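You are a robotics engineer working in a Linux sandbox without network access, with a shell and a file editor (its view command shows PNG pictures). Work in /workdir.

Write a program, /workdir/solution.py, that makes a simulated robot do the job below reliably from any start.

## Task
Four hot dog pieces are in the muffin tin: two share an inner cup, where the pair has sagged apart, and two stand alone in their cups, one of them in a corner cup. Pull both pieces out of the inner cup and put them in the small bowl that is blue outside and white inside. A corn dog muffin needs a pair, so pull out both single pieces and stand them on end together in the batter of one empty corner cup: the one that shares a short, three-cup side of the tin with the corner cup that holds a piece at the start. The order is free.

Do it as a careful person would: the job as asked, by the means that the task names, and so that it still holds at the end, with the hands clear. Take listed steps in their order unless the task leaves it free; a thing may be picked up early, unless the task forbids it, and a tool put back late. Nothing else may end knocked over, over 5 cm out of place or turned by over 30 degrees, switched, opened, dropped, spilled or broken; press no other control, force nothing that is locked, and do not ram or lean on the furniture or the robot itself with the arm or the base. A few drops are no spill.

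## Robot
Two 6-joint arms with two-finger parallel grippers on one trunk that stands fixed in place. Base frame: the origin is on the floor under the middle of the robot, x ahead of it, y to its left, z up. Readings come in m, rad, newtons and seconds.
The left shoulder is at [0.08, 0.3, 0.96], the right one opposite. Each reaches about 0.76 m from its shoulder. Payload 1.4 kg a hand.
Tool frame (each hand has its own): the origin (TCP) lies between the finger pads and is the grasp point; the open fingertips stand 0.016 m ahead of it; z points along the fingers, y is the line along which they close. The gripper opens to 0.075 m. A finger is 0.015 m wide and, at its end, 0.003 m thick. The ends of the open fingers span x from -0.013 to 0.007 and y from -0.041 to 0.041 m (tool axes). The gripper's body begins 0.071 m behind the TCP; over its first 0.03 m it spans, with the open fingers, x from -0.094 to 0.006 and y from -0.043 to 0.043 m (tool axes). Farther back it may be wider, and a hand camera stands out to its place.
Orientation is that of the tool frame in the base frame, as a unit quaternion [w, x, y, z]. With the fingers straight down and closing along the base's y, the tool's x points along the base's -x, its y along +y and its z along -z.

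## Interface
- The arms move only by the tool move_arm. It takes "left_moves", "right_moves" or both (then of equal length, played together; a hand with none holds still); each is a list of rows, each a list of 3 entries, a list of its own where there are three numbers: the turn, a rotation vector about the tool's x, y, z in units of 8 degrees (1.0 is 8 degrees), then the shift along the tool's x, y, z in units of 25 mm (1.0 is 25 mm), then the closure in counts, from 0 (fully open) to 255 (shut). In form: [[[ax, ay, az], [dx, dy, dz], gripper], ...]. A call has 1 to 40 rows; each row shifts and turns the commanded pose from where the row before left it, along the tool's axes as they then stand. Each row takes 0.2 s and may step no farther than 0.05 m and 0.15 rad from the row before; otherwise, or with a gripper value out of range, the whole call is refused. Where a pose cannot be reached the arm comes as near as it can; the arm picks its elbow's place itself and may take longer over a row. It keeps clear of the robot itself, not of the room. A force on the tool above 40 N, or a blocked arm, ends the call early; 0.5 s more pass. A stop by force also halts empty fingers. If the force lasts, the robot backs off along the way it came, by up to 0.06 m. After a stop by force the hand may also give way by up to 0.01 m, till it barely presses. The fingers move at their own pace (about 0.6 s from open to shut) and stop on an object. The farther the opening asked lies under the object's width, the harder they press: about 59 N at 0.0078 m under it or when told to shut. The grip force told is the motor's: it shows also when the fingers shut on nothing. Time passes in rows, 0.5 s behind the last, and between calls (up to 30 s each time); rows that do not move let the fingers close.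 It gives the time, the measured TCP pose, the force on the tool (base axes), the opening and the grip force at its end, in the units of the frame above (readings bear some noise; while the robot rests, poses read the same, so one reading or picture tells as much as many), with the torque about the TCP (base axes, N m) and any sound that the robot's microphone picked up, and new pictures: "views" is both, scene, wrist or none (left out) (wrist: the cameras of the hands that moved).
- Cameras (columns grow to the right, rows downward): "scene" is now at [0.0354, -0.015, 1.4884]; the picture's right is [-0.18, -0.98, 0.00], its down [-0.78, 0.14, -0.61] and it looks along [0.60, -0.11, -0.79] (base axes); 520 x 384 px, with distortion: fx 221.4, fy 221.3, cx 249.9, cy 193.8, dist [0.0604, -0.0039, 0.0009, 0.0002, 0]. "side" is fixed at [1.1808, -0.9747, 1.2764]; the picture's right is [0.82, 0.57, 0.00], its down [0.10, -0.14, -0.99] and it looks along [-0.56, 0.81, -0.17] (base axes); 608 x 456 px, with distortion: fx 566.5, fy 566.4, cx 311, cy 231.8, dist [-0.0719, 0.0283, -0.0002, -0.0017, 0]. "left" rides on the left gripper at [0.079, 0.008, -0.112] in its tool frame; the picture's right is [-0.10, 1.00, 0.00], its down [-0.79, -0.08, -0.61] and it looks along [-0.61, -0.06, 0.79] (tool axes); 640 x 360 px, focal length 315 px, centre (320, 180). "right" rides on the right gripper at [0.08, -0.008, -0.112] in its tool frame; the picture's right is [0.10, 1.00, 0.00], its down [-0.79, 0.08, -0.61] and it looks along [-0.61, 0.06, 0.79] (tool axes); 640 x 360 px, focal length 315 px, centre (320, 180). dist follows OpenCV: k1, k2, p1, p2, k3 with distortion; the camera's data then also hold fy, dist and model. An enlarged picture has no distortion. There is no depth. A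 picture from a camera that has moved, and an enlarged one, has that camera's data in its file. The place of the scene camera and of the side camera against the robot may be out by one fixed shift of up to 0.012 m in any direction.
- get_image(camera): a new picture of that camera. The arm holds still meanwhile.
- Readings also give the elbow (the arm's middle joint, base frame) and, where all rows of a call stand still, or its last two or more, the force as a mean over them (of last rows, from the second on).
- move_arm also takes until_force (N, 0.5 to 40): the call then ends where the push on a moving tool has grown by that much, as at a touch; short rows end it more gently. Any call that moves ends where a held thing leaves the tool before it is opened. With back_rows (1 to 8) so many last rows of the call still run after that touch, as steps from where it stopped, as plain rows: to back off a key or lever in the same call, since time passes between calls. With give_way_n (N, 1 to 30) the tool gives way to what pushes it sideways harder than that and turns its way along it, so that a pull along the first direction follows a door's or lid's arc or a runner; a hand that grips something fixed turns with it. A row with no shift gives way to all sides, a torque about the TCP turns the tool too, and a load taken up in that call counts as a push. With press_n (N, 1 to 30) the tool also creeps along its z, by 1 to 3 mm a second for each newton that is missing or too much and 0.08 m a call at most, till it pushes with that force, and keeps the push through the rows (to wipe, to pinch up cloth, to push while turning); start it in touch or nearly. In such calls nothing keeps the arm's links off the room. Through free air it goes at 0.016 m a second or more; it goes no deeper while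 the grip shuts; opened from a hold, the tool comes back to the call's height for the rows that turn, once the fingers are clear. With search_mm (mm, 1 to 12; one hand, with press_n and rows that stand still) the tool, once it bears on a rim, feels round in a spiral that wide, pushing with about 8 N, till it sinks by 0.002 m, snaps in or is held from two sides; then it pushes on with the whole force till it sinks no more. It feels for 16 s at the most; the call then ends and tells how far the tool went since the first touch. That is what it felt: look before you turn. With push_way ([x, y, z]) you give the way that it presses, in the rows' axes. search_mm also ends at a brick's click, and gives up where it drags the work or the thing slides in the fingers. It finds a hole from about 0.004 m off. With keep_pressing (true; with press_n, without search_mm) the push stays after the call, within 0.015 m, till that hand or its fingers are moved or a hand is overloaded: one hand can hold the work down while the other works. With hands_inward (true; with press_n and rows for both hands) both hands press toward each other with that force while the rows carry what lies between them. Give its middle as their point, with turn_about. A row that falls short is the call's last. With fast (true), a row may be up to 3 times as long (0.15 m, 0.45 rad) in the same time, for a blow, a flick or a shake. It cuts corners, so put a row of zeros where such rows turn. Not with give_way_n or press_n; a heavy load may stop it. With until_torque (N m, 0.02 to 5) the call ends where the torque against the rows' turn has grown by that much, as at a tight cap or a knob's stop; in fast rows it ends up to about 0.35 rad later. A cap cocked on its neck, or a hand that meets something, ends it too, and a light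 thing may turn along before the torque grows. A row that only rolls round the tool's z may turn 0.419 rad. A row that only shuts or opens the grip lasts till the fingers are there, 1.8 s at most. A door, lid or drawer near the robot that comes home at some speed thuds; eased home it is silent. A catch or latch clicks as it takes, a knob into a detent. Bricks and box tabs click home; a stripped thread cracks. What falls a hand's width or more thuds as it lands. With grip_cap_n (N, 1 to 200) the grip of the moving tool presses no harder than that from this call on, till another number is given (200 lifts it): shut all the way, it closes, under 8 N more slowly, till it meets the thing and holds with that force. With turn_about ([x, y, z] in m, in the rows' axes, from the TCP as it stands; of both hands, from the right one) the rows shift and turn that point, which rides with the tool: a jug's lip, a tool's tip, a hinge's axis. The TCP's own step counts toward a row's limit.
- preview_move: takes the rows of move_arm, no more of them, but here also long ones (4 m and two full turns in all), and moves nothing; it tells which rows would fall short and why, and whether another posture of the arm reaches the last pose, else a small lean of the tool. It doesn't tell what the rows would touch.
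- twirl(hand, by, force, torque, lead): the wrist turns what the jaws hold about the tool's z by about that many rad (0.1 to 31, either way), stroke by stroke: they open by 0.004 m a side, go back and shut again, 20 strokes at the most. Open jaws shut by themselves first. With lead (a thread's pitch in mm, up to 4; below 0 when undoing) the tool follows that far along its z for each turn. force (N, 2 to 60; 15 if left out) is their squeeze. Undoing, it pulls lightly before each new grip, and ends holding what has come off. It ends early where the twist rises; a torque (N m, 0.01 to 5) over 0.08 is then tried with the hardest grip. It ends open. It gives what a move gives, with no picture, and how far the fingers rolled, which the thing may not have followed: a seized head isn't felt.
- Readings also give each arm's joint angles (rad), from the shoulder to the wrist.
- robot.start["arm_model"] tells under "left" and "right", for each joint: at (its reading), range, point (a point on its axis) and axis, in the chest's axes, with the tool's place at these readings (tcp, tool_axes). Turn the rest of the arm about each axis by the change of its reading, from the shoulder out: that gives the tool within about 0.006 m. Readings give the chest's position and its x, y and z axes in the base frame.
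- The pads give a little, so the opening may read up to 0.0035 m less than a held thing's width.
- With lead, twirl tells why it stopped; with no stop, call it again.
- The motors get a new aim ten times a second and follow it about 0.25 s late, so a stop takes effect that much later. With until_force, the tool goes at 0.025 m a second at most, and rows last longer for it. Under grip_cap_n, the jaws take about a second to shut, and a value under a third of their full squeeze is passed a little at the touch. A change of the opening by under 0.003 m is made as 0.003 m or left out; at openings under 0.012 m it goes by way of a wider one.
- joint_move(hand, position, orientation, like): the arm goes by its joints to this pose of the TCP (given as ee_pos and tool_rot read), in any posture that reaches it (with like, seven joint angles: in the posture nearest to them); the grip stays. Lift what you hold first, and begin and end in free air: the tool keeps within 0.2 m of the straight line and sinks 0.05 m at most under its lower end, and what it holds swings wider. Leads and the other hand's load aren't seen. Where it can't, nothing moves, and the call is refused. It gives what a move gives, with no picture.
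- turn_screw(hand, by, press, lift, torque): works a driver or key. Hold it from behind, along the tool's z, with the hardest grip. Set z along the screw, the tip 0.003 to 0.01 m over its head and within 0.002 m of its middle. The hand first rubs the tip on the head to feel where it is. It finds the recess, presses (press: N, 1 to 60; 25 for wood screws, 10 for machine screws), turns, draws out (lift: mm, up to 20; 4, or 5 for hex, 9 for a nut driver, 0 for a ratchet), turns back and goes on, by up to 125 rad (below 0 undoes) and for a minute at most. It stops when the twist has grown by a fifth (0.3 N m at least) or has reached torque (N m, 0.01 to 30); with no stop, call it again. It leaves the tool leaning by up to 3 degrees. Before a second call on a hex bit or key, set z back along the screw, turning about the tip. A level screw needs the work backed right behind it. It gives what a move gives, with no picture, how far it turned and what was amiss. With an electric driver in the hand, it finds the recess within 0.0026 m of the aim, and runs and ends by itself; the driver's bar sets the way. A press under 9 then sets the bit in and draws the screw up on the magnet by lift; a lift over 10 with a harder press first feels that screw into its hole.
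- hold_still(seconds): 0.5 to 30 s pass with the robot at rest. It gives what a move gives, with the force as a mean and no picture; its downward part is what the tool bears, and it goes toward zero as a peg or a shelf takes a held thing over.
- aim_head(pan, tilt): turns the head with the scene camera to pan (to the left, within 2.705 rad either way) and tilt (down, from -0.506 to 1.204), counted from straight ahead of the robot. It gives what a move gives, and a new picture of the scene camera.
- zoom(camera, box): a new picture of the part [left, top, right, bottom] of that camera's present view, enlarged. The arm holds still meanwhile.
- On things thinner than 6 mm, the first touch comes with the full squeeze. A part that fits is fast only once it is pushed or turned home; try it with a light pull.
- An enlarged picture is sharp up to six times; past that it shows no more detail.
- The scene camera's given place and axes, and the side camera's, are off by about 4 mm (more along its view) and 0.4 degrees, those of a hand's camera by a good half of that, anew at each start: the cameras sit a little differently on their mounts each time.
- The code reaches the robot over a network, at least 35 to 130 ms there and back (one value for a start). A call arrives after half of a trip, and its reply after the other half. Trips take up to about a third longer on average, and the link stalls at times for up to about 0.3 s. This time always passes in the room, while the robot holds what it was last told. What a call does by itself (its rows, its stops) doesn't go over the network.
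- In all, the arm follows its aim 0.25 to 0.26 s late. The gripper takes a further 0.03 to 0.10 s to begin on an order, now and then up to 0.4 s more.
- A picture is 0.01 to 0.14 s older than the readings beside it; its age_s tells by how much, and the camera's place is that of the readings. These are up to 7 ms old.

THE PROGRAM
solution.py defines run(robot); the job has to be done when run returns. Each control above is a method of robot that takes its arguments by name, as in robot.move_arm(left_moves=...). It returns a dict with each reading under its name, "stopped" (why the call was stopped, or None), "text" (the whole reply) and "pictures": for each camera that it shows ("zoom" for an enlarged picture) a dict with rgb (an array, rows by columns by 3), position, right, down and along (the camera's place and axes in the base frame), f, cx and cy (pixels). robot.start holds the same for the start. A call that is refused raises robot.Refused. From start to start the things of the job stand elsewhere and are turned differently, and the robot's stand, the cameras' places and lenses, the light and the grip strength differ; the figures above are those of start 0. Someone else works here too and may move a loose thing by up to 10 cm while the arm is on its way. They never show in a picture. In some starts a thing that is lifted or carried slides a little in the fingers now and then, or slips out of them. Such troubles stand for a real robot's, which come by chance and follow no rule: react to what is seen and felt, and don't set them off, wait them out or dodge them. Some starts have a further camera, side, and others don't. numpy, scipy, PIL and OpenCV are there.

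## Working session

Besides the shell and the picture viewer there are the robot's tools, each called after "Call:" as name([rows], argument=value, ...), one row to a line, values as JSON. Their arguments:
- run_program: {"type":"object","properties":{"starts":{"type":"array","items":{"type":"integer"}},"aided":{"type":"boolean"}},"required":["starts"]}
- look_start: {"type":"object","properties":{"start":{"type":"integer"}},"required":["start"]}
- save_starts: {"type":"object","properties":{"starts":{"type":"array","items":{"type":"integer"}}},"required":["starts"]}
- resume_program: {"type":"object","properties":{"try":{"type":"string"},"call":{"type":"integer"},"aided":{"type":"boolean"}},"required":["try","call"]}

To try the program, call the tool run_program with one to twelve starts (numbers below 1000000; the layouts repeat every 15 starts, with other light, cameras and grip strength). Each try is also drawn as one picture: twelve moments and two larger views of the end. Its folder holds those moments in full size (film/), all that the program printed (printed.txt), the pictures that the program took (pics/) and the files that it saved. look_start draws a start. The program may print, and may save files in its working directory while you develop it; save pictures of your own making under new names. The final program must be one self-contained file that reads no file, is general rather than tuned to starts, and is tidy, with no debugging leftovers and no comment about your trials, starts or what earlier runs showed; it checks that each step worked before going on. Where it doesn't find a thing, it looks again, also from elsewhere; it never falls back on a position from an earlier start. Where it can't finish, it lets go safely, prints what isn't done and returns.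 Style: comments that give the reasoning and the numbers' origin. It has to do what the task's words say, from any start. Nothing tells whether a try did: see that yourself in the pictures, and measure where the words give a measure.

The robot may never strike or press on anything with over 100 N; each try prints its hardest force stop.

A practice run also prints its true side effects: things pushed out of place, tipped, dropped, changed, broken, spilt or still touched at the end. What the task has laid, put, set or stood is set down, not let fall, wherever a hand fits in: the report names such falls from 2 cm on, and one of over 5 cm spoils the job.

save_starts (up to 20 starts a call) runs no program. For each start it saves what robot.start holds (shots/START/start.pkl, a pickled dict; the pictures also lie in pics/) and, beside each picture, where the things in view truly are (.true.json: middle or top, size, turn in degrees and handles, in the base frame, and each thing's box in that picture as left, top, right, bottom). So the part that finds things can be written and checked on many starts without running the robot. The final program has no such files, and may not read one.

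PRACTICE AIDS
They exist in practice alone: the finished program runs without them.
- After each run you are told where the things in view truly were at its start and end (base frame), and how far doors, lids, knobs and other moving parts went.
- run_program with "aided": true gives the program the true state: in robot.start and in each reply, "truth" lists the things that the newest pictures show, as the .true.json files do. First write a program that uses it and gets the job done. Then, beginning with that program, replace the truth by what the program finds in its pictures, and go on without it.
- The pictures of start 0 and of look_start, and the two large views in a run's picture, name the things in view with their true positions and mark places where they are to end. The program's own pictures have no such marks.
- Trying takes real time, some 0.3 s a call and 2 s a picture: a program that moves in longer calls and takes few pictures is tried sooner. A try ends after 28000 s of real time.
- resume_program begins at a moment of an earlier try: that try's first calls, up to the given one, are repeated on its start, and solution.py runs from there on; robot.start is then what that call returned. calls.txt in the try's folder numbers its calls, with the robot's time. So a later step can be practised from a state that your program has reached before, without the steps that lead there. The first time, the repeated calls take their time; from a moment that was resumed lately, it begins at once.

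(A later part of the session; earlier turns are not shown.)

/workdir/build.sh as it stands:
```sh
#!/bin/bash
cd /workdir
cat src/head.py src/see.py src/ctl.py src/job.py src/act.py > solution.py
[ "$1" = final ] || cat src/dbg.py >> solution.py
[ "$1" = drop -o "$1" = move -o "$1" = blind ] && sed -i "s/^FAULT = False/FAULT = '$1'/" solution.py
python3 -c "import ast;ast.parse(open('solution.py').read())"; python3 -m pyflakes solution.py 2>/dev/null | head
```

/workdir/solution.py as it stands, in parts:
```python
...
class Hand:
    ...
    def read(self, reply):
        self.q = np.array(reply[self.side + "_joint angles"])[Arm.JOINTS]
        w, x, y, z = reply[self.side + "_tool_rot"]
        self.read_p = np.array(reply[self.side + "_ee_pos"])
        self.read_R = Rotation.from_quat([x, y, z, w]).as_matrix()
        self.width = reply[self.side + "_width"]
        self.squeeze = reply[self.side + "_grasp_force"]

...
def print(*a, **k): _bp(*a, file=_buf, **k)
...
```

Call:
run_program(starts=[152,153,154,155,156,157,158,159,160,161,162,163], aided=true)

```text
start 152: the program ran to its end; ended at 517 s after 292 calls; force stops 0; side effects: none; picture: runs/032_start152/film.png
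truly, at the start (base frame, m): hot dog piece middle [0.684, 0.142, 0.943], turned 8.0 degrees; cereal bowl middle [0.624, -0.147, 0.944], turned -143.0 degrees; hot dog piece middle [0.674, 0.106, 0.942], turned 174.0 degrees; hot dog piece middle [0.603, 0.232, 0.941], turned 0.0 degrees; near row first muffin cup top [0.594, 0.046, 0.912], turned 0.0 degrees; hot dog piece middle [0.687, 0.234, 0.945], turned -14.0 degrees; muffin tin middle [0.72, 0.133, 0.925], turned 0.0 degrees
truly, at the end (base frame, m): hot dog piece middle [0.63, -0.144, 0.923], turned -54.0 degrees; cereal bowl middle [0.624, -0.147, 0.944], turned -143.0 degrees; hot dog piece middle [0.626, -0.145, 0.932], turned -130.0 degrees; hot dog piece middle [0.592, 0.051, 0.941], turned -13.0 degrees; near row first muffin cup top [0.594, 0.046, 0.912], turned 0.0 degrees; hot dog piece middle [0.586, 0.037, 0.948], turned -20.0 degrees
Setback: the hand's camera does not make out the bowl
Setback: the hand's camera does not make out the bowl
Setback: the hand's camera does not make out the bowl
Setback: the hand's camera does not make out the bowl
END calls 292 t 516.5 cpu 98 C[-128 -82 941] t8 D[-134 -96 948] t7

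start 153: the program ran to its end; ended at 395 s after 231 calls; force stops 0; side effects: none; picture: runs/032_start153/film.png
truly, at the start (base frame, m): hot dog piece middle [0.588, 0.059, 0.943], turned 8.0 degrees; cereal bowl middle [0.464, -0.208, 0.944], turned -2.0 degrees; hot dog piece middle [0.578, 0.023, 0.942], turned 174.0 degrees; hot dog piece middle [0.507, 0.149, 0.941], turned 0.0 degrees; near row first muffin cup top [0.498, -0.037, 0.912], turned 0.0 degrees; hot dog piece middle [0.591, 0.151, 0.945], turned -14.0 degrees; muffin tin middle [0.624, 0.05, 0.925], turned 0.0 degrees
truly, at the end (base frame, m): hot dog piece middle [0.452, -0.212, 0.947], turned -62.0 degrees; cereal bowl middle [0.464, -0.205, 0.944], turned -1.0 degrees; hot dog piece middle [0.476, -0.194, 0.942], turned 129.0 degrees; hot dog piece middle [0.496, -0.034, 0.94], turned -2.0 degrees; near row first muffin cup top [0.498, -0.037, 0.912], turned 0.0 degrees; hot dog piece middle [0.496, -0.047, 0.947], turned -5.0 degrees
Setback: the hand's camera does not make out the bowl
Setback: the hand's camera does not make out the bowl
Setback: the hand's camera does not make out the bowl
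Setback: the hand's camera does not make out the bowl
   !! bowl moved at call 120 [0.4713, -0.1984, 0.9837] [0.3148, -0.4266, 1.0635]
END calls 231 t 394.7 cpu 65 C[-128 -84 940] t4 D[-128 -97 947] t4

start 154: the program ran to its end; ended at 373 s after 220 calls; force stops 0; side effects: none; picture: runs/032_start154/film.png
truly, at the start (base frame, m): hot dog piece middle [0.583, 0.059, 0.943], turned 8.0 degrees; cereal bowl middle [0.556, -0.256, 0.944], turned 30.0 degrees; hot dog piece middle [0.573, 0.023, 0.942], turned 174.0 degrees; hot dog piece middle [0.502, 0.149, 0.941], turned 0.0 degrees; near row first muffin cup top [0.493, -0.037, 0.912], turned 0.0 degrees; hot dog piece middle [0.586, 0.151, 0.945], turned -14.0 degrees; muffin tin middle [0.619, 0.05, 0.925], turned 0.0 degrees
truly, at the end (base frame, m): hot dog piece middle [0.55, -0.269, 0.947], turned -35.0 degrees; cereal bowl middle [0.556, -0.256, 0.944], turned 30.0 degrees; hot dog piece middle [0.551, -0.241, 0.942], turned -162.0 degrees; hot dog piece middle [0.49, -0.034, 0.941], turned 0.0 degrees; near row first muffin cup top [0.493, -0.037, 0.912], turned 0.0 degrees; hot dog piece middle [0.489, -0.047, 0.945], turned -7.0 degrees
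Setback: the hand's camera does not make out the bowl
Setback: the hand's camera does not make out the bowl
Setback: the hand's camera does not make out the bowl
Setback: the hand's camera does not make out the bowl
END calls 220 t 372.6 cpu 64 C[-129 -84 941] t5 D[-130 -97 945] t5

start 155: the program ran to its end; ended at 477 s after 288 calls; force stops 0; side effects: none; picture: runs/032_start155/film.png
truly, at the start (base frame, m): hot dog piece middle [0.634, 0.102, 0.943], turned 8.0 degrees; cereal bowl middle [0.594, -0.211, 0.944], turned -52.0 degrees; hot dog piece middle [0.624, 0.066, 0.942], turned 174.0 degrees; hot dog piece middle [0.553, 0.192, 0.941], turned 0.0 degrees; near row first muffin cup top [0.544, 0.006, 0.912], turned 0.0 degrees; hot dog piece middle [0.637, 0.194, 0.945], turned -14.0 degrees; muffin tin middle [0.67, 0.093, 0.925], turned 0.0 degrees
truly, at the end (base frame, m): hot dog piece middle [0.588, -0.224, 0.947], turned -17.0 degrees; cereal bowl middle [0.594, -0.211, 0.944], turned -52.0 degrees; hot dog piece middle [0.604, -0.217, 0.923], turned -132.0 degrees; hot dog piece middle [0.54, 0.009, 0.944], turned -1.0 degrees; near row first muffin cup top [0.544, 0.006, 0.912], turned 0.0 degrees; hot dog piece middle [0.54, -0.006, 0.948], turned -16.0 degrees
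Setback: the hand's camera does not make out the bowl
Setback: the hand's camera does not make out the bowl
Setback: the hand's camera does not make out the bowl
Setback: the hand's camera does not make out the bowl
END calls 288 t 476.9 cpu 90 C[-130 -84 944] t10 D[-130 -99 948] t4

start 156: the program ran to its end; ended at 693 s after 409 calls; force stops 0; side effects: none; picture: runs/032_start156/film.png
truly, at the start (base frame, m): hot dog piece middle [0.589, 0.109, 0.943], turned 8.0 degrees; cereal bowl middle [0.655, -0.218, 0.944], turned 15.0 degrees; hot dog piece middle [0.579, 0.073, 0.942], turned 174.0 degrees; hot dog piece middle [0.508, 0.199, 0.941], turned 0.0 degrees; near row first muffin cup top [0.499, 0.013, 0.912], turned 0.0 degrees; hot dog piece middle [0.592, 0.201, 0.945], turned -14.0 degrees; muffin tin middle [0.625, 0.1, 0.925], turned 0.0 degrees
truly, at the end (base frame, m): hot dog piece middle [0.645, -0.201, 0.947], turned 44.0 degrees; cereal bowl middle [0.655, -0.218, 0.944], turned 15.0 degrees; hot dog piece middle [0.661, -0.233, 0.942], turned 160.0 degrees; hot dog piece middle [0.501, 0.016, 0.948], turned -1.0 degrees; near row first muffin cup top [0.499, 0.014, 0.912], turned 0.0 degrees; hot dog piece middle [0.502, 0.028, 0.946], turned -10.0 degrees
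Setback: the hand's camera does not make out the bowl
Setback: the hand's camera does not make out the bowl
Setback: the hand's camera does not make out the bowl
Setback: stopped in row 1 (right hand): the held thing left the tool; the commanded pose is now the measured one
Setback: the hand's camera does not make out the bowl
END calls 409 t 692.8 cpu 152 C[-124 -85 948] t13 D[-123 -73 946] t8

start 157: the program ran to its end; ended at 586 s after 360 calls; force stops 0; side effects: none; picture: runs/032_start157/film.png
truly, at the start (base frame, m): hot dog piece middle [0.684, 0.198, 0.943], turned 8.0 degrees; cereal bowl middle [0.676, -0.149, 0.944], turned -35.0 degrees; hot dog piece middle [0.674, 0.162, 0.942], turned 174.0 degrees; hot dog piece middle [0.603, 0.288, 0.941], turned 0.0 degrees; near row first muffin cup top [0.594, 0.102, 0.912], turned 0.0 degrees; hot dog piece middle [0.687, 0.29, 0.945], turned -14.0 degrees; muffin tin middle [0.72, 0.189, 0.925], turned 0.0 degrees
truly, at the end (base frame, m): hot dog piece middle [0.685, -0.167, 0.947], turned 15.0 degrees; cereal bowl middle [0.676, -0.149, 0.944], turned -35.0 degrees; hot dog piece middle [0.679, -0.135, 0.942], turned 179.0 degrees; hot dog piece middle [0.593, 0.111, 0.941], turned -3.0 degrees; near row first muffin cup top [0.594, 0.102, 0.912], turned 0.0 degrees; hot dog piece middle [0.588, 0.094, 0.945], turned -8.0 degrees
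Setback: the hand's camera does not make out the bowl
Setback: stopped in row 6 (right hand): the held thing left the tool; the commanded pose is now the measured one
Setback: the hand's camera does not make out the bowl
Setback: the hand's camera does not make out the bowl
Setback: the fingers met nothing
Setback: stopped in row 1 (left hand): the held thing left the tool; the commanded pose is now the measured one
END calls 360 t 585.9 cpu 108 C[-127 -78 941] t10 D[-132 -95 945] t8

start 158: the program ran to its end; ended at 509 s after 304 calls; force stops 0; side effects: none; picture: runs/032_start158/film.png
truly, at the start (base frame, m): hot dog piece middle [0.634, 0.09, 0.943], turned 8.0 degrees; cereal bowl middle [0.591, -0.232, 0.944], turned 3.0 degrees; hot dog piece middle [0.624, 0.054, 0.942], turned 174.0 degrees; hot dog piece middle [0.553, 0.18, 0.941], turned 0.0 degrees; near row first muffin cup top [0.544, -0.006, 0.912], turned 0.0 degrees; hot dog piece middle [0.637, 0.182, 0.945], turned -14.0 degrees; muffin tin middle [0.67, 0.081, 0.925], turned 0.0 degrees
truly, at the end (base frame, m): hot dog piece middle [0.585, -0.233, 0.922], turned 24.0 degrees; cereal bowl middle [0.591, -0.232, 0.944], turned 3.0 degrees; hot dog piece middle [0.606, -0.23, 0.923], turned -140.0 degrees; hot dog piece middle [0.544, -0.004, 0.941], turned -16.0 degrees; near row first muffin cup top [0.544, -0.006, 0.912], turned 0.0 degrees; hot dog piece middle [0.539, -0.017, 0.949], turned -26.0 degrees
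Setback: the hand's camera does not make out the bowl
Setback: the hand's camera does not make out the bowl
Setback: the hand's camera does not make out the bowl
Setback: the hand's camera does not make out the bowl
END calls 304 t 509.2 cpu 89 C[-126 -85 941] t8 D[-131 -98 949] t4

start 159: the program ran to its end; ended at 478 s after 296 calls; force stops 0; side effects: none; picture: runs/032_start159/film.png
truly, at the start (base frame, m): hot dog piece middle [0.634, 0.052, 0.943], turned 8.0 degrees; cereal bowl middle [0.568, -0.251, 0.944], turned -22.0 degrees; hot dog piece middle [0.624, 0.016, 0.942], turned 174.0 degrees; hot dog piece middle [0.553, 0.142, 0.941], turned 0.0 degrees; near row first muffin cup top [0.544, -0.044, 0.912], turned 0.0 degrees; hot dog piece middle [0.637, 0.144, 0.945], turned -14.0 degrees; muffin tin middle [0.67, 0.043, 0.925], turned 0.0 degrees
truly, at the end (base frame, m): hot dog piece middle [0.563, -0.255, 0.923], turned 26.0 degrees; cereal bowl middle [0.568, -0.251, 0.944], turned -22.0 degrees; hot dog piece middle [0.582, -0.251, 0.923], turned -142.0 degrees; hot dog piece middle [0.545, -0.039, 0.941], turned -13.0 degrees; near row first muffin cup top [0.544, -0.044, 0.912], turned 0.0 degrees; hot dog piece middle [0.543, -0.051, 0.945], turned -12.0 degrees
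Setback: the hand's camera does not make out the bowl
Setback: the hand's camera does not make out the bowl
Setback: the hand's camera does not make out the bowl
Setback: the hand's camera does not make out the bowl
END calls 296 t 477.7 cpu 89 C[-125 -82 941] t7 D[-127 -94 945] t5

start 160: the program ran to its end; ended at 444 s after 271 calls; force stops 0; side effects: none; picture: runs/032_start160/film.png
truly, at the start (base frame, m): hot dog piece middle [0.634, -0.047, 0.943], turned 8.0 degrees; cereal bowl middle [0.536, -0.358, 0.944], turned -176.0 degrees; hot dog piece middle [0.624, -0.083, 0.942], turned 174.0 degrees; hot dog piece middle [0.553, 0.043, 0.941], turned 0.0 degrees; near row first muffin cup top [0.544, -0.143, 0.912], turned 0.0 degrees; hot dog piece middle [0.637, 0.045, 0.945], turned -14.0 degrees; muffin tin middle [0.67, -0.056, 0.925], turned 0.0 degrees
truly, at the end (base frame, m): hot dog piece middle [0.537, -0.352, 0.923], turned -20.0 degrees; cereal bowl middle [0.536, -0.358, 0.944], turned -176.0 degrees; hot dog piece middle [0.519, -0.341, 0.942], turned -142.0 degrees; hot dog piece middle [0.541, -0.139, 0.94], turned 3.0 degrees; near row first muffin cup top [0.544, -0.143, 0.912], turned 0.0 degrees; hot dog piece middle [0.543, -0.151, 0.945], turned 4.0 degrees
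Setback: the hand's camera does not make out the bowl
Setback: the hand's camera does not make out the bowl
Setback: the hand's camera does not make out the bowl
Setback: the hand's camera does not make out the bowl
END calls 271 t 443.6 cpu 82 C[-129 -83 940] t5 D[-127 -95 945] t4

start 161: the program ran to its end; ended at 510 s after 298 calls; force stops 0; side effects: none; picture: runs/032_start161/film.png
truly, at the start (base frame, m): hot dog piece middle [0.634, 0.157, 0.943], turned 8.0 degrees; cereal bowl middle [0.599, -0.207, 0.944], turned -166.0 degrees; hot dog piece middle [0.624, 0.121, 0.942], turned 174.0 degrees; hot dog piece middle [0.553, 0.247, 0.941], turned 0.0 degrees; near row first muffin cup top [0.544, 0.061, 0.912], turned 0.0 degrees; hot dog piece middle [0.637, 0.249, 0.945], turned -14.0 degrees; muffin tin middle [0.67, 0.148, 0.925], turned 0.0 degrees
truly, at the end (base frame, m): hot dog piece middle [0.598, -0.214, 0.947], turned -28.0 degrees; cereal bowl middle [0.599, -0.207, 0.944], turned -166.0 degrees; hot dog piece middle [0.603, -0.183, 0.942], turned 175.0 degrees; hot dog piece middle [0.54, 0.063, 0.94], turned -4.0 degrees; near row first muffin cup top [0.544, 0.063, 0.912], turned 0.0 degrees; hot dog piece middle [0.542, 0.051, 0.947], turned -5.0 degrees
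Setback: the hand's camera does not make out the bowl
Setback: the hand's camera does not make out the bowl
Setback: the hand's camera does not make out the bowl
Setback: the hand's camera does not make out the bowl
END calls 298 t 510.1 cpu 93 C[-130 -87 940] t3 D[-128 -99 947] t4

start 162: the program ran to its end; ended at 372 s after 216 calls; force stops 0; side effects: none; picture: runs/032_start162/film.png
truly, at the start (base frame, m): hot dog piece middle [0.634, -0.088, 0.943], turned 8.0 degrees; cereal bowl middle [0.627, -0.399, 0.944], turned 121.0 degrees; hot dog piece middle [0.624, -0.124, 0.942], turned 174.0 degrees; hot dog piece middle [0.553, 0.002, 0.941], turned 0.0 degrees; near row first muffin cup top [0.544, -0.184, 0.912], turned 0.0 degrees; hot dog piece middle [0.637, 0.004, 0.945], turned -14.0 degrees; muffin tin middle [0.67, -0.097, 0.925], turned 0.0 degrees
truly, at the end (base frame, m): hot dog piece middle [0.624, -0.406, 0.923], turned 46.0 degrees; cereal bowl middle [0.627, -0.399, 0.944], turned 121.0 degrees; hot dog piece middle [0.632, -0.393, 0.942], turned 167.0 degrees; hot dog piece middle [0.545, -0.18, 0.941], turned -2.0 degrees; near row first muffin cup top [0.544, -0.184, 0.912], turned 0.0 degrees; hot dog piece middle [0.546, -0.192, 0.945], turned -1.0 degrees
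Setback: the hand's camera does not make out the bowl
Setback: the hand's camera does not make out the bowl
Setback: the hand's camera does not make out the bowl
Setback: the hand's camera does not make out the bowl
END calls 216 t 371.9 cpu 66 C[-125 -83 941] t12 D[-124 -95 945] t8

start 163: the program ran to its end; ended at 485 s after 291 calls; force stops 0; side effects: none; picture: runs/032_start163/film.png
truly, at the start (base frame, m): hot dog piece middle [0.637, 0.159, 0.943], turned 8.0 degrees; cereal bowl middle [0.538, -0.195, 0.944], turned 176.0 degrees; hot dog piece middle [0.627, 0.123, 0.942], turned 174.0 degrees; hot dog piece middle [0.556, 0.249, 0.941], turned 0.0 degrees; near row first muffin cup top [0.547, 0.063, 0.912], turned 0.0 degrees; hot dog piece middle [0.64, 0.251, 0.945], turned -14.0 degrees; muffin tin middle [0.673, 0.15, 0.925], turned 0.0 degrees
truly, at the end (base frame, m): hot dog piece middle [0.532, -0.194, 0.923], turned 20.0 degrees; cereal bowl middle [0.538, -0.195, 0.944], turned 176.0 degrees; hot dog piece middle [0.55, -0.185, 0.942], turned 151.0 degrees; hot dog piece middle [0.544, 0.065, 0.94], turned 2.0 degrees; near row first muffin cup top [0.547, 0.063, 0.912], turned 0.0 degrees; hot dog piece middle [0.544, 0.052, 0.945], turned -1.0 degrees
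Setback: the hand's camera does not make out the bowl
Setback: the hand's camera does not make out the bowl
Setback: the hand's camera does not make out the bowl
Setback: the hand's camera does not make out the bowl
END calls 291 t 485.2 cpu 85 C[-129 -85 940] t5 D[-129 -98 945] t5
```

```bash
cd /workdir && grep -v -E "^    row|blind" runs/032_start157/log.txt | cut -c1-135 | awk 'NR>30' | head -190
```

```text
   at#43 [-130 -88 956] 3/43 err [1 -1 2] q4 0.90
 survey 2 #56 t=112 found 4
  bowl [689 -146] red 0 in 0
      A mid[-122 -94 942] lean 6>23 f93 L59 e3 dt2
      B mid[-44 -26 942] lean 43>-104 f88 L50 e2 dt-2
      C mid[-114 98 939] lean 10>159 f92 L55 e4 dt5
      D mid[-29 100 943] lean 13>149 f79 L64 e5 dt3
PICK #56 right A -> None [-123 -94 962] 21/60 open 37  ft10
   reg r Tin True q0.53 d[-0 -1 2] r[ 0.2  0.3 -0. ] shift [7 7 1]
   fit close 0.89 moved [-1 1 -0] mid[-123 -93 942] lean 6>17 f93 L59
   at#76 [-124 -94 962] 21/60 err [1 -1 -1] q4 0.82
     jaws #78 8.1 -> 8.9 F 4.9
   grip w 8.9 F 4.3
      > A [-123 -93 968] y 22.0 t 3 [0.938, 0.998]
      > A [-121 -92 1034] y 22.0 t 2 [1.005, 1.063]
PUT #81 w 8.9 F 4.5
      > A [-67 -360 1028] y 14.0 t 4 [0.999, 1.058]
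    low Bowl call 83 q0.28 d[59 41 16] r[-0.4  1.4 -0. ]
      > A [-418 -611 1055] y -25.0 t 24 [1.025, 1.086]
Setback: the hand's camera does not make out the bowl
PUT #87 w 8.9 F 4.3
      > A [-72 -350 1029] y 43.0 t 1 [1.0, 1.058]
      > A [-421 -610 1052] y -24.0 t 22 [1.021, 1.083]
Setback: the hand's camera does not make out the bowl
PUT #93 w 8.9 F 4.1
      > A [-64 -367 1032] y 14.0 t 1 [1.003, 1.062]
   fit hand 0.80 moved [1 -0 -1] mid[-66 -366 1030] lean 7>15 f103 L59
      > A [-36 -357 1030] y 14.0 t 1 [1.001, 1.059]
      > A [-35 -356 978] y 14.0 t 1 [0.949, 1.007]
      > A [-34 -356 969] y 14.0 t 1 [0.939, 0.998]
      > A [-34 -355 960] y 14.0 t 1 [0.931, 0.99]
      > A [-34 -356 952] y 14.0 t 1 [0.923, 0.981]
   at#100 [-37 -356 969] 14/60 err [-1 -0 0] q4 1.15
      > A [-34 -356 947] y 15.0 t 1 [0.918, 0.976]
 survey 3 #113 t=199 found 3
  bowl [689 -146] red 645 in 1
      B mid[-42 -25 940] lean 44>-105 f88 L50 e5 dt-1
      C mid[-110 100 938] lean 13>174 f89 L55 e8 dt8
      D mid[-28 100 943] lean 14>151 f80 L64 e5 dt4
PICK #113 left B -> 0 [-49 -14 958] -6/50 open 75  ft10
   reg l Tin True q0.67 d[0 3 2] r[1.  0.4 0.5] shift [-4 6 6]
   fit close 0.91 moved [1 0 1] mid[-41 -25 940] lean 44>-106 f86 L50
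   at#123 [-49 -14 961] -6/50 err [0 0 0] q4 0.65
      > B [-46 -21 945] y 174.0 t 23 [0.92, 0.971]
      > B [-46 -18 946] y 174.0 t 12 [0.92, 0.972]
     jaws #126 8.1 -> 8.1 F 2.3
     jaws #129 7.8 -> 8.1 F 3.2
   grip w 7.8 F 3.5
      > B [-50 -16 980] y 168.0 t 11 [0.954, 1.006]
      > B [-48 -15 1045] y 168.0 t 19 [1.018, 1.072]
PUT #132 w 7.8 F 2.5
      > B [-144 -92 1046] y 175.0 t 6 [1.02, 1.071]
   reg l Tin True q0.60 d[3 5 -3] r[0.6 0.  0.3] shift [-8 2 9]
   fit hand 0.87 moved [-0 1 -1] mid[-141 -92 1046] lean 5>161 f92 L50
      > B [-129 -91 1036] y 175.0 t 8 [1.01, 1.061]
      > B [-130 -91 962] y 176.0 t 2 [0.938, 0.987]
      > B [-129 -91 951] y 176.0 t 2 [0.926, 0.976]
      > B [-127 -91 940] y 176.0 t 2 [0.915, 0.965]
      > B [-127 -91 937] y 176.0 t 2 [0.912, 0.962]
   at#141 [-131 -89 948] 3/41 err [1 -1 1] q4 0.88
 survey 4 #155 t=271 found 3
  bowl [689 -146] red 645 in 1
      B mid[-126 -91 936] lean 1>64 f89 L50 e2 dt-1
      C mid[-111 100 939] lean 13>176 f90 L55 e7 dt8
      D mid[-29 100 943] lean 14>148 f79 L64 e4 dt4
PICK #155 right B -> None [-131 -93 955] 22/58 open 35  ft10
   reg r Tin True q0.52 d[-1 -0 -0] r[0.2 0.1 0.1] shift [8 7 1]
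   fit close 0.86 moved [-1 0 1] mid[-128 -90 937] lean 1>45 f88 L50
   at#167 [-132 -93 955] 22/58 err [-0 1 1] q4 0.82
     jaws #169 8.1 -> 8.5 F 7.6
   grip w 8.5 F 7.6
      > B [-130 -92 954] y -158.0 t 1 [0.929, 0.978]
      > B [-127 -90 1034] y -157.0 t 7 [1.009, 1.06]
   !! call 172 stopped in row 6 (right hand): the held thing left the tool; the comma
Setback: stopped in row 6 (right hand): the held thing left the tool; the commanded pose is now the measured one
PUT #173 w 8.5 F 7.9
      > B [-73 -332 1030] y -166.0 t 2 [1.005, 1.055]
      > B [-417 -614 1049] y 155.0 t 18 [1.023, 1.076]
Setback: the hand's camera does not make out the bowl
PUT #179 w 8.5 F 7.3
      > B [-72 -335 1029] y -166.0 t 2 [1.004, 1.054]
      > B [-420 -612 1052] y 155.0 t 18 [1.025, 1.078]
Setback: the hand's camera does not make out the bowl
PUT #185 w 8.5 F 6.9
      > B [-69 -326 1029] y 179.0 t 2 [1.004, 1.054]
   fit hand 0.81 moved [0 -0 -2] mid[-68 -325 1026] lean 4>1 f89 L50
      > B [-38 -320 1032] y -180.0 t 3 [1.007, 1.056]
      > B [-41 -322 978] y 179.0 t 2 [0.953, 1.003]
      > B [-39 -323 965] y 179.0 t 2 [0.941, 0.99]
      > B [-40 -324 954] y 179.0 t 2 [0.929, 0.978]
      > B [-40 -325 949] y 179.0 t 2 [0.924, 0.974]
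      > B [-40 -325 946] y 179.0 t 2 [0.921, 0.971]
   at#193 [-44 -326 967] -1/55 err [-0 -1 -1] q4 0.91
      > B [-41 -324 942] y 179.0 t 0 [0.918, 0.967]
 survey 5 #206 t=354 found 2
  bowl [689 -146] red 952 in 2
      C mid[-116 98 940] lean 7>148 f87 L55 e1 dt2
      D mid[-31 100 944] lean 12>143 f75 L64 e3 dt2
PICK #206 left C -> 0 [-122 97 961] -1/45 open 39  ft10
   reg l Tin True q0.70 d[2 10 -4] r[ 1.5  2.8 -0.3] shift [-5 7 7]
   fit close 0.92 moved [2 1 -1] mid[-114 99 940] lean 8>154 f87 L55
   at#214 [-120 98 961] -1/45 err [1 -1 -2] q4 1.26
      > C [-117 95 940] y 2.0 t 4 [0.912, 0.968]
     jaws #216 8.1 -> 8.5 F 1.4
      > C [-120 92 940] y 16.0 t 12 [0.911, 0.969]
     jaws #219 7.8 -> 4.4 F 15.1
     jaws #223 7.4 -> 8.1 F 0.0
     jaws #225 11.6 -> 11.5 F 0.0
     jaws #226 6.9 -> 6.7 F 0.2
     jaws #228 11.1 -> 11.5 F 0.1
     jaws #229 6.4 -> 7.0 F 0.1
Setback: the fingers met nothing
 survey 6 #243 t=405 found 2
  bowl [689 -146] red 952 in 2
      C mid[-117 91 941] lean 22>156 f87 L55 e4 dt9
      D mid[-31 100 944] lean 12>146 f74 L64 e2 dt2
PICK #243 left C -> 0 [-127 88 959] -1/58 open 46  ft10
   reg l Tin True q0.62 d[0 10 0] r[ 1.4  2.  -0.2] shift [-5 4 5]
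   fit close 0.84 moved [1 1 -0] mid[-116 92 941] lean 22>158 f88 L55
   at#251 [-126 89 959] -1/58 err [-0 0 0] q4 1.65
      > C [-120 89 941] y 2.0 t 12 [0.912, 0.97]
     jaws #253 8.1 -> 7.8 F 2.0
     jaws #256 7.8 -> 8.1 F 1.6
     jaws #259 7.4 -> 6.3 F 22.2
   grip w 7.4 F 3.7
      > C [-117 88 972] y 5.0 t 12 [0.943, 1.001]
      > C [-118 89 1035] y 5.0 t 12 [1.006, 1.064]
PUT #263 w 7.4 F 3.8
      > C [-125 -85 1054] y 1.0 t 5 [1.026, 1.082]
      > C [-131 -83 1031] y 1.0 t 3 [1.003, 1.059]
   reg l Tin True q0.62 d[-1 3 -12] r[1.1 0.8 0.9] shift [-4 2 17]
   fit hand 0.86 moved [-2 -0 -3] mid[-129 -84 1033] lean 6>152 f84 L56
      > C [-126 -78 1011] y -6.0 t 2 [0.983, 1.039]
      > C [-129 -76 951] y -5.0 t 9 [0.923, 0.98]
      > C [-129 -75 943] y -5.0 t 9 [0.914, 0.971]
      > C [-124 -77 945] y -5.0 t 8 [0.916, 0.973]
      > C [-122 -77 940] y -5.0 t 7 [0.912, 0.969]
      > C [-128 -75 940] y 3.0 t 8 [0.911, 0.968]
   at#276 [-126 -76 960] -12/38 err [-0 -1 -1] q4 0.74
 survey 7 #289 t=474 found 2
  bowl [689 -146] red 949 in 2
      C mid[-127 -79 940] lean 9>125 f90 L55 e4 dt1
      D mid[-30 100 943] lean 13>152 f78 L64 e4 dt3
PICK #289 left D -> 0 [-37 101 965] -8/50 open 39  ft10
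   reg l Tin True q0.73 d[1 8 1] r[1.2 1.5 0.1] shift [-4 7 5]
   fit close 0.92 moved [0 -0 1] mid[-30 100 944] lean 13>151 f78 L64
   at#298 [-37 100 965] -8/50 err [1 -1 -2] q4 0.66
      > D [-33 98 946] y -4.0 t 10 [0.913, 0.978]
     jaws #300 8.1 -> 7.0 F 24.3
     jaws #304 7.8 -> 8.1 F 3.2
   grip w 8.1 F 3.4
   !! call 306 stopped in row 1 (left hand): the held thing left the tool; the comman
Setback: stopped in row 1 (left hand): the held thing left the tool; the commanded pose is now the measured one
      > D [-35 98 988] y -4.0 t 10 [0.956, 1.021]
      > D [-33 100 1033] y -3.0 t 15 [1.0, 1.066]
PUT #309 w 8.1 F 3.9
      > D [-147 -100 1030] y -2.0 t 2 [0.998, 1.062]
   reg l Tin True q0.62 d[3 3 -1] r[0.9 0.5 0.6] shift [-8 4 6]
   fit hand 0.90 moved [-0 1 -1] mid[-144 -100 1028] lean 5>151 f84 L64
      > D [-134 -100 1024] y -8.0 t 2 [0.992, 1.055]
      > D [-136 -98 968] y -8.0 t 6 [0.935, 1.0]
      > D [-135 -98 962] y -8.0 t 5 [0.929, 0.994]
      > D [-133 -98 955] y -8.0 t 5 [0.923, 0.987]
      > D [-132 -99 951] y -8.0 t 5 [0.919, 0.983]
      > D [-132 -98 954] y -8.0 t 4 [0.921, 0.986]
      > D [-132 -98 949] y -8.0 t 4 [0.917, 0.981]
      > D [-132 -98 945] y -8.0 t 5 [0.912, 0.977]
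   at#321 [-135 -97 965] -12/39 err [0 1 -1] q4 0.74
 survey 8 #334 t=542 found 2
  bowl [688 -146] red 949 in 2
      C mid[-125 -78 941] lean 14>157 f86 L55 e4 dt6
      D mid[-133 -100 945] lean 3>-48 f78 L64 e2 dt-1
   gap 14.8
PRESS #334
   reg l Tin True q0.71 d[3 6 0] r[1.3 0.9 0.1] shift [-5 4 8]
   at#344 [-133 -88 962] -12/40 err [1 0 1] q4 0.88
      > C [-128 -79 941] y -3.0 t 10 [0.912, 0.969]
      > D [-132 -95 945] y -6.0 t 8 [0.912, 0.977]
 survey 9 #360 t=586 found 2
  bowl [689 -146] red 946 in 2
      C mid[-127 -80 940] lean 13>-147 f100 L55 e2 dt3
      D mid[-131 -98 945] lean 7>58 f75 L64 e3 dt-1
   gap 3.2
Done.
END calls 360 t 585.9 cpu 108 C[-127 -78 941] t10 D[-132 -95 945] t8
```

```bash
cd /workdir && grep -v -E "^    row|blind" runs/032_start156/log.txt | cut -c1-125 | awk '/^PICK.* C /{f=1} f' | head -150
```

```text
PICK #206 left C -> 0 [-120 100 962] -5/38 open 35  ft10
   reg l Tin True q0.70 d[0 -1 2] r[-0.4  0.5  0.1] shift [1 1 -4]
   fit close 0.91 moved [1 0 -0] mid[-112 99 939] lean 14>170 f86 L55
   at#214 [-120 100 962] -5/38 err [-1 -1 -1] q4 1.70
     jaws #216 8.1 -> 8.7 F 4.1
   grip w 8.7 F 4.1
      > C [-120 97 965] y -5.0 t 1 [0.938, 0.992]
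      > C [-120 97 1027] y -5.0 t 1 [1.0, 1.055]
PUT #219 w 8.7 F 4.3
      > C [-140 -80 1010] y -11.0 t 8 [0.981, 1.038]
      > C [-141 -80 1017] y -11.0 t 7 [0.989, 1.045]
   reg l Tin True q0.67 d[4 -5 11] r[-1.6 -1.4  0.3] shift [-3 6 -15]
   fit hand 0.73 moved [-2 -1 -2] mid[-140 -80 1014] lean 3>130 f78 L56
      > C [-125 -89 1030] y -11.0 t 4 [1.002, 1.058]
      > C [-125 -85 957] y -11.0 t 8 [0.928, 0.985]
      > C [-126 -84 953] y -11.0 t 7 [0.925, 0.981]
      > C [-125 -83 947] y -11.0 t 7 [0.919, 0.976]
   at#225 [-125 -76 960] -11/25 err [-4 -1 0] q4 0.82
 survey 6 #238 t=391 found 2
  bowl [658 -223] red 1031 in 2
      C mid[-128 -84 948] lean 7>-4 f78 L55 e3 dt-1
      D mid[-28 100 942] lean 14>146 f76 L63 e6 dt4
PICK #238 left D -> 0 [-36 99 964] -10/40 open 43  ft10
   reg l Tin True q0.78 d[0 0 3] r[ 0.7 -0.2  0.2] shift [1 1 -5]
   fit close 0.92 moved [0 -0 -0] mid[-28 100 941] lean 14>147 f76 L63
   at#245 [-36 99 964] -10/40 err [-2 -2 -1] q4 1.31
      > D [-34 96 945] y -13.0 t 12 [0.912, 0.978]
     jaws #247 8.1 -> 8.7 F 5.0
   grip w 8.7 F 5.3
      > D [-37 96 970] y -10.0 t 9 [0.938, 1.003]
      > D [-36 96 1030] y -10.0 t 9 [0.997, 1.063]
PUT #250 w 8.7 F 5.3
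      > D [-143 -107 1029] y -11.0 t 3 [0.997, 1.061]
   reg l Tin True q0.65 d[1 -3 -1] r[-1.2  0.6  0.5] shift [0 4 -4]
   fit hand 0.69 moved [0 -1 -1] mid[-141 -108 1028] lean 5>148 f78 L63
      > D [-136 -111 1028] y -11.0 t 5 [0.996, 1.061]
      > D [-134 -110 971] y -10.0 t 8 [0.939, 1.004]
      > D [-128 -107 961] y -10.0 t 20 [0.928, 0.994]
      > D [-128 -103 948] y -10.0 t 21 [0.915, 0.981]
   at#257 [-133 -103 960] -11/27 err [1 1 1] q4 0.85
 survey 7 #270 t=447 found 2
  bowl [658 -223] red 1027 in 2
      C mid[-120 -84 944] lean 2>79 f75 L55 e6 dt-7
      D mid[-125 -105 946] lean 14>-16 f75 L63 e5 dt-8
   gap 11.5
PRESS #270
   reg r Tin True q0.67 d[-0 1 4] r[ 0.1  0.6 -0.1] shift [2 -7 -3]
   at#279 [-123 -95 962] -3/35 err [0 -0 0] q4 0.87
      > C [-125 -87 948] y -10.0 t 13 [0.919, 0.977]
      > D [-117 -100 939] y -21.0 t 58 [0.914, 0.965]
 survey 8 #295 t=492 found 2
  bowl [657 -223] red 1031 in 2
      C mid[-120 -90 945] lean 11>-54 f53 L55 e5 dt-4
      D mid[-118 -103 941] lean 63>7 f138 L63 e4 dt5
PICK #295 left D -> 2 [-102 -101 959] -10/30 open 44 across ft10
   reg l Tin True q0.69 d[1 0 0] r[-0.1 -0.2 -0.2] shift [3 2 -4]
   fit close 0.78 moved [-2 1 -2] mid[-120 -102 940] lean 62>8 f137 L63
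   at#308 [-104 -99 959] -10/30 err [1 0 3] q4 0.78
      > C [-124 -90 947] y -10.0 t 20 [0.918, 0.976]
     jaws #322 8.1 -> 8.7 F 5.5
   grip w 8.7 F 5.6
      > C [-124 -87 948] y -9.0 t 14 [0.919, 0.977]
      > D [-123 -98 958] y -9.0 t 58 [0.933, 0.983]
      > D [-119 -102 1020] y -14.0 t 51 [0.992, 1.048]
PUT #325 w 8.7 F 5.0
      > D [-117 75 1027] y -2.0 t 23 [0.994, 1.06]
      > D [-119 76 1021] y -2.0 t 24 [0.988, 1.054]
   reg l Tin True q0.57 d[1 8 5] r[ 0.2 -0.3  0.1] shift [2 -6 -9]
   fit hand 0.84 moved [-1 -3 -2] mid[-118 72 1017] lean 28>5 f91 L64
      > D [-108 89 1019] y -1.0 t 24 [0.986, 1.052]
      > D [-110 89 969] y -2.0 t 24 [0.936, 1.002]
      > D [-109 89 958] y -2.0 t 24 [0.925, 0.991]
      > D [-108 91 951] y -1.0 t 23 [0.918, 0.984]
      > D [-106 90 947] y -1.0 t 23 [0.914, 0.98]
   at#333 [-102 91 969] 0/65 err [-0 -0 1] q4 2.18
 survey 9 #346 t=587 found 2
  bowl [657 -223] red 1030 in 2
      C mid[-126 -86 947] lean 16>-29 f77 L55 e3 dt2
      D mid[-102 93 943] lean 21>10 f88 L63 e5 dt-3
PICK #346 left D -> 0 [-97 92 965] 2/35 open 39  ft10
   reg l Tin True q0.71 d[3 -0 2] r[-0.   0.4  0.3] shift [-0 2 -3]
   fit close 0.88 moved [1 0 -0] mid[-102 93 943] lean 21>11 f89 L63
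   at#354 [-97 92 965] 2/35 err [-1 -1 -2] q4 1.49
   !! call 356 stopped in row 1 (left hand): the held thing left the tool; the comman
     jaws #356 8.1 -> 12.3 F 0.1
     jaws #361 7.8 -> 8.1 F 5.4
   grip w 8.1 F 5.9
      > D [-106 88 972] y 3.0 t 24 [0.939, 1.005]
      > D [-104 88 1030] y 4.0 t 24 [0.997, 1.063]
PUT #364 w 8.1 F 5.7
      > D [-131 -69 1025] y -10.0 t 3 [0.993, 1.057]
   reg l Tin True q0.55 d[-3 -1 5] r[-0.4 -0.   0.5] shift [3 2 -8]
   fit hand 0.78 moved [-0 -1 -2] mid[-128 -68 1023] lean 1>4 f78 L64
      > D [-124 -73 1031] y -10.0 t 2 [0.999, 1.062]
      > D [-123 -69 972] y -9.0 t 2 [0.94, 1.004]
      > D [-123 -69 960] y -10.0 t 2 [0.928, 0.992]
      > D [-123 -69 953] y -10.0 t 2 [0.922, 0.985]
      > D [-122 -69 949] y -10.0 t 2 [0.917, 0.981]
      > D [-122 -69 946] y -10.0 t 2 [0.914, 0.977]
   at#372 [-120 -67 961] -11/56 err [0 0 1] q4 1.78
 survey 10 #385 t=650 found 2
  bowl [658 -223] red 1034 in 2
      C mid[-122 -87 946] lean 11>-32 f76 L55 e3 dt-3
      D mid[-120 -69 944] lean 4>-130 f80 L63 e3 dt1
   gap 8.1
PRESS #385
   reg l Tin True q0.63 d[2 -1 0] r[-0.4  0.9  0.4] shift [3 2 -3]
   at#393 [-123 -80 962] 5/35 err [-0 1 1] q4 1.09
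      > D [-123 -73 946] y -10.0 t 11 [0.913, 0.979]
 survey 11 #409 t=693 found 2
  bowl [658 -223] red 1031 in 2
      C mid[-123 -86 947] lean 10>-0 f84 L55 e2 dt-3
      D mid[-121 -74 944] lean 6>-77 f74 L63 e3 dt-2
   gap -1.1
Done.
END calls 409 t 692.8 cpu 152 C[-124 -85 948] t13 D[-123 -73 946] t8
```

```bash
cd /workdir && ./build.sh final && wc -l solution.py && awk 'length>120' solution.py | head; grep -n -i -E 'FAULT|\bdev\b|truth|pickle|open\(|imwrite|debug' solution.py | head -20; cp solution.py my/solution_033.py; rm -rf my/src_033; cp -r src my/src_033; python3 -c "import ast;ast.parse(open('solution.py').read());print('ok')"
```

```text
1619 solution.py
313:    rng = np.random.default_rng(seed)
ok
```

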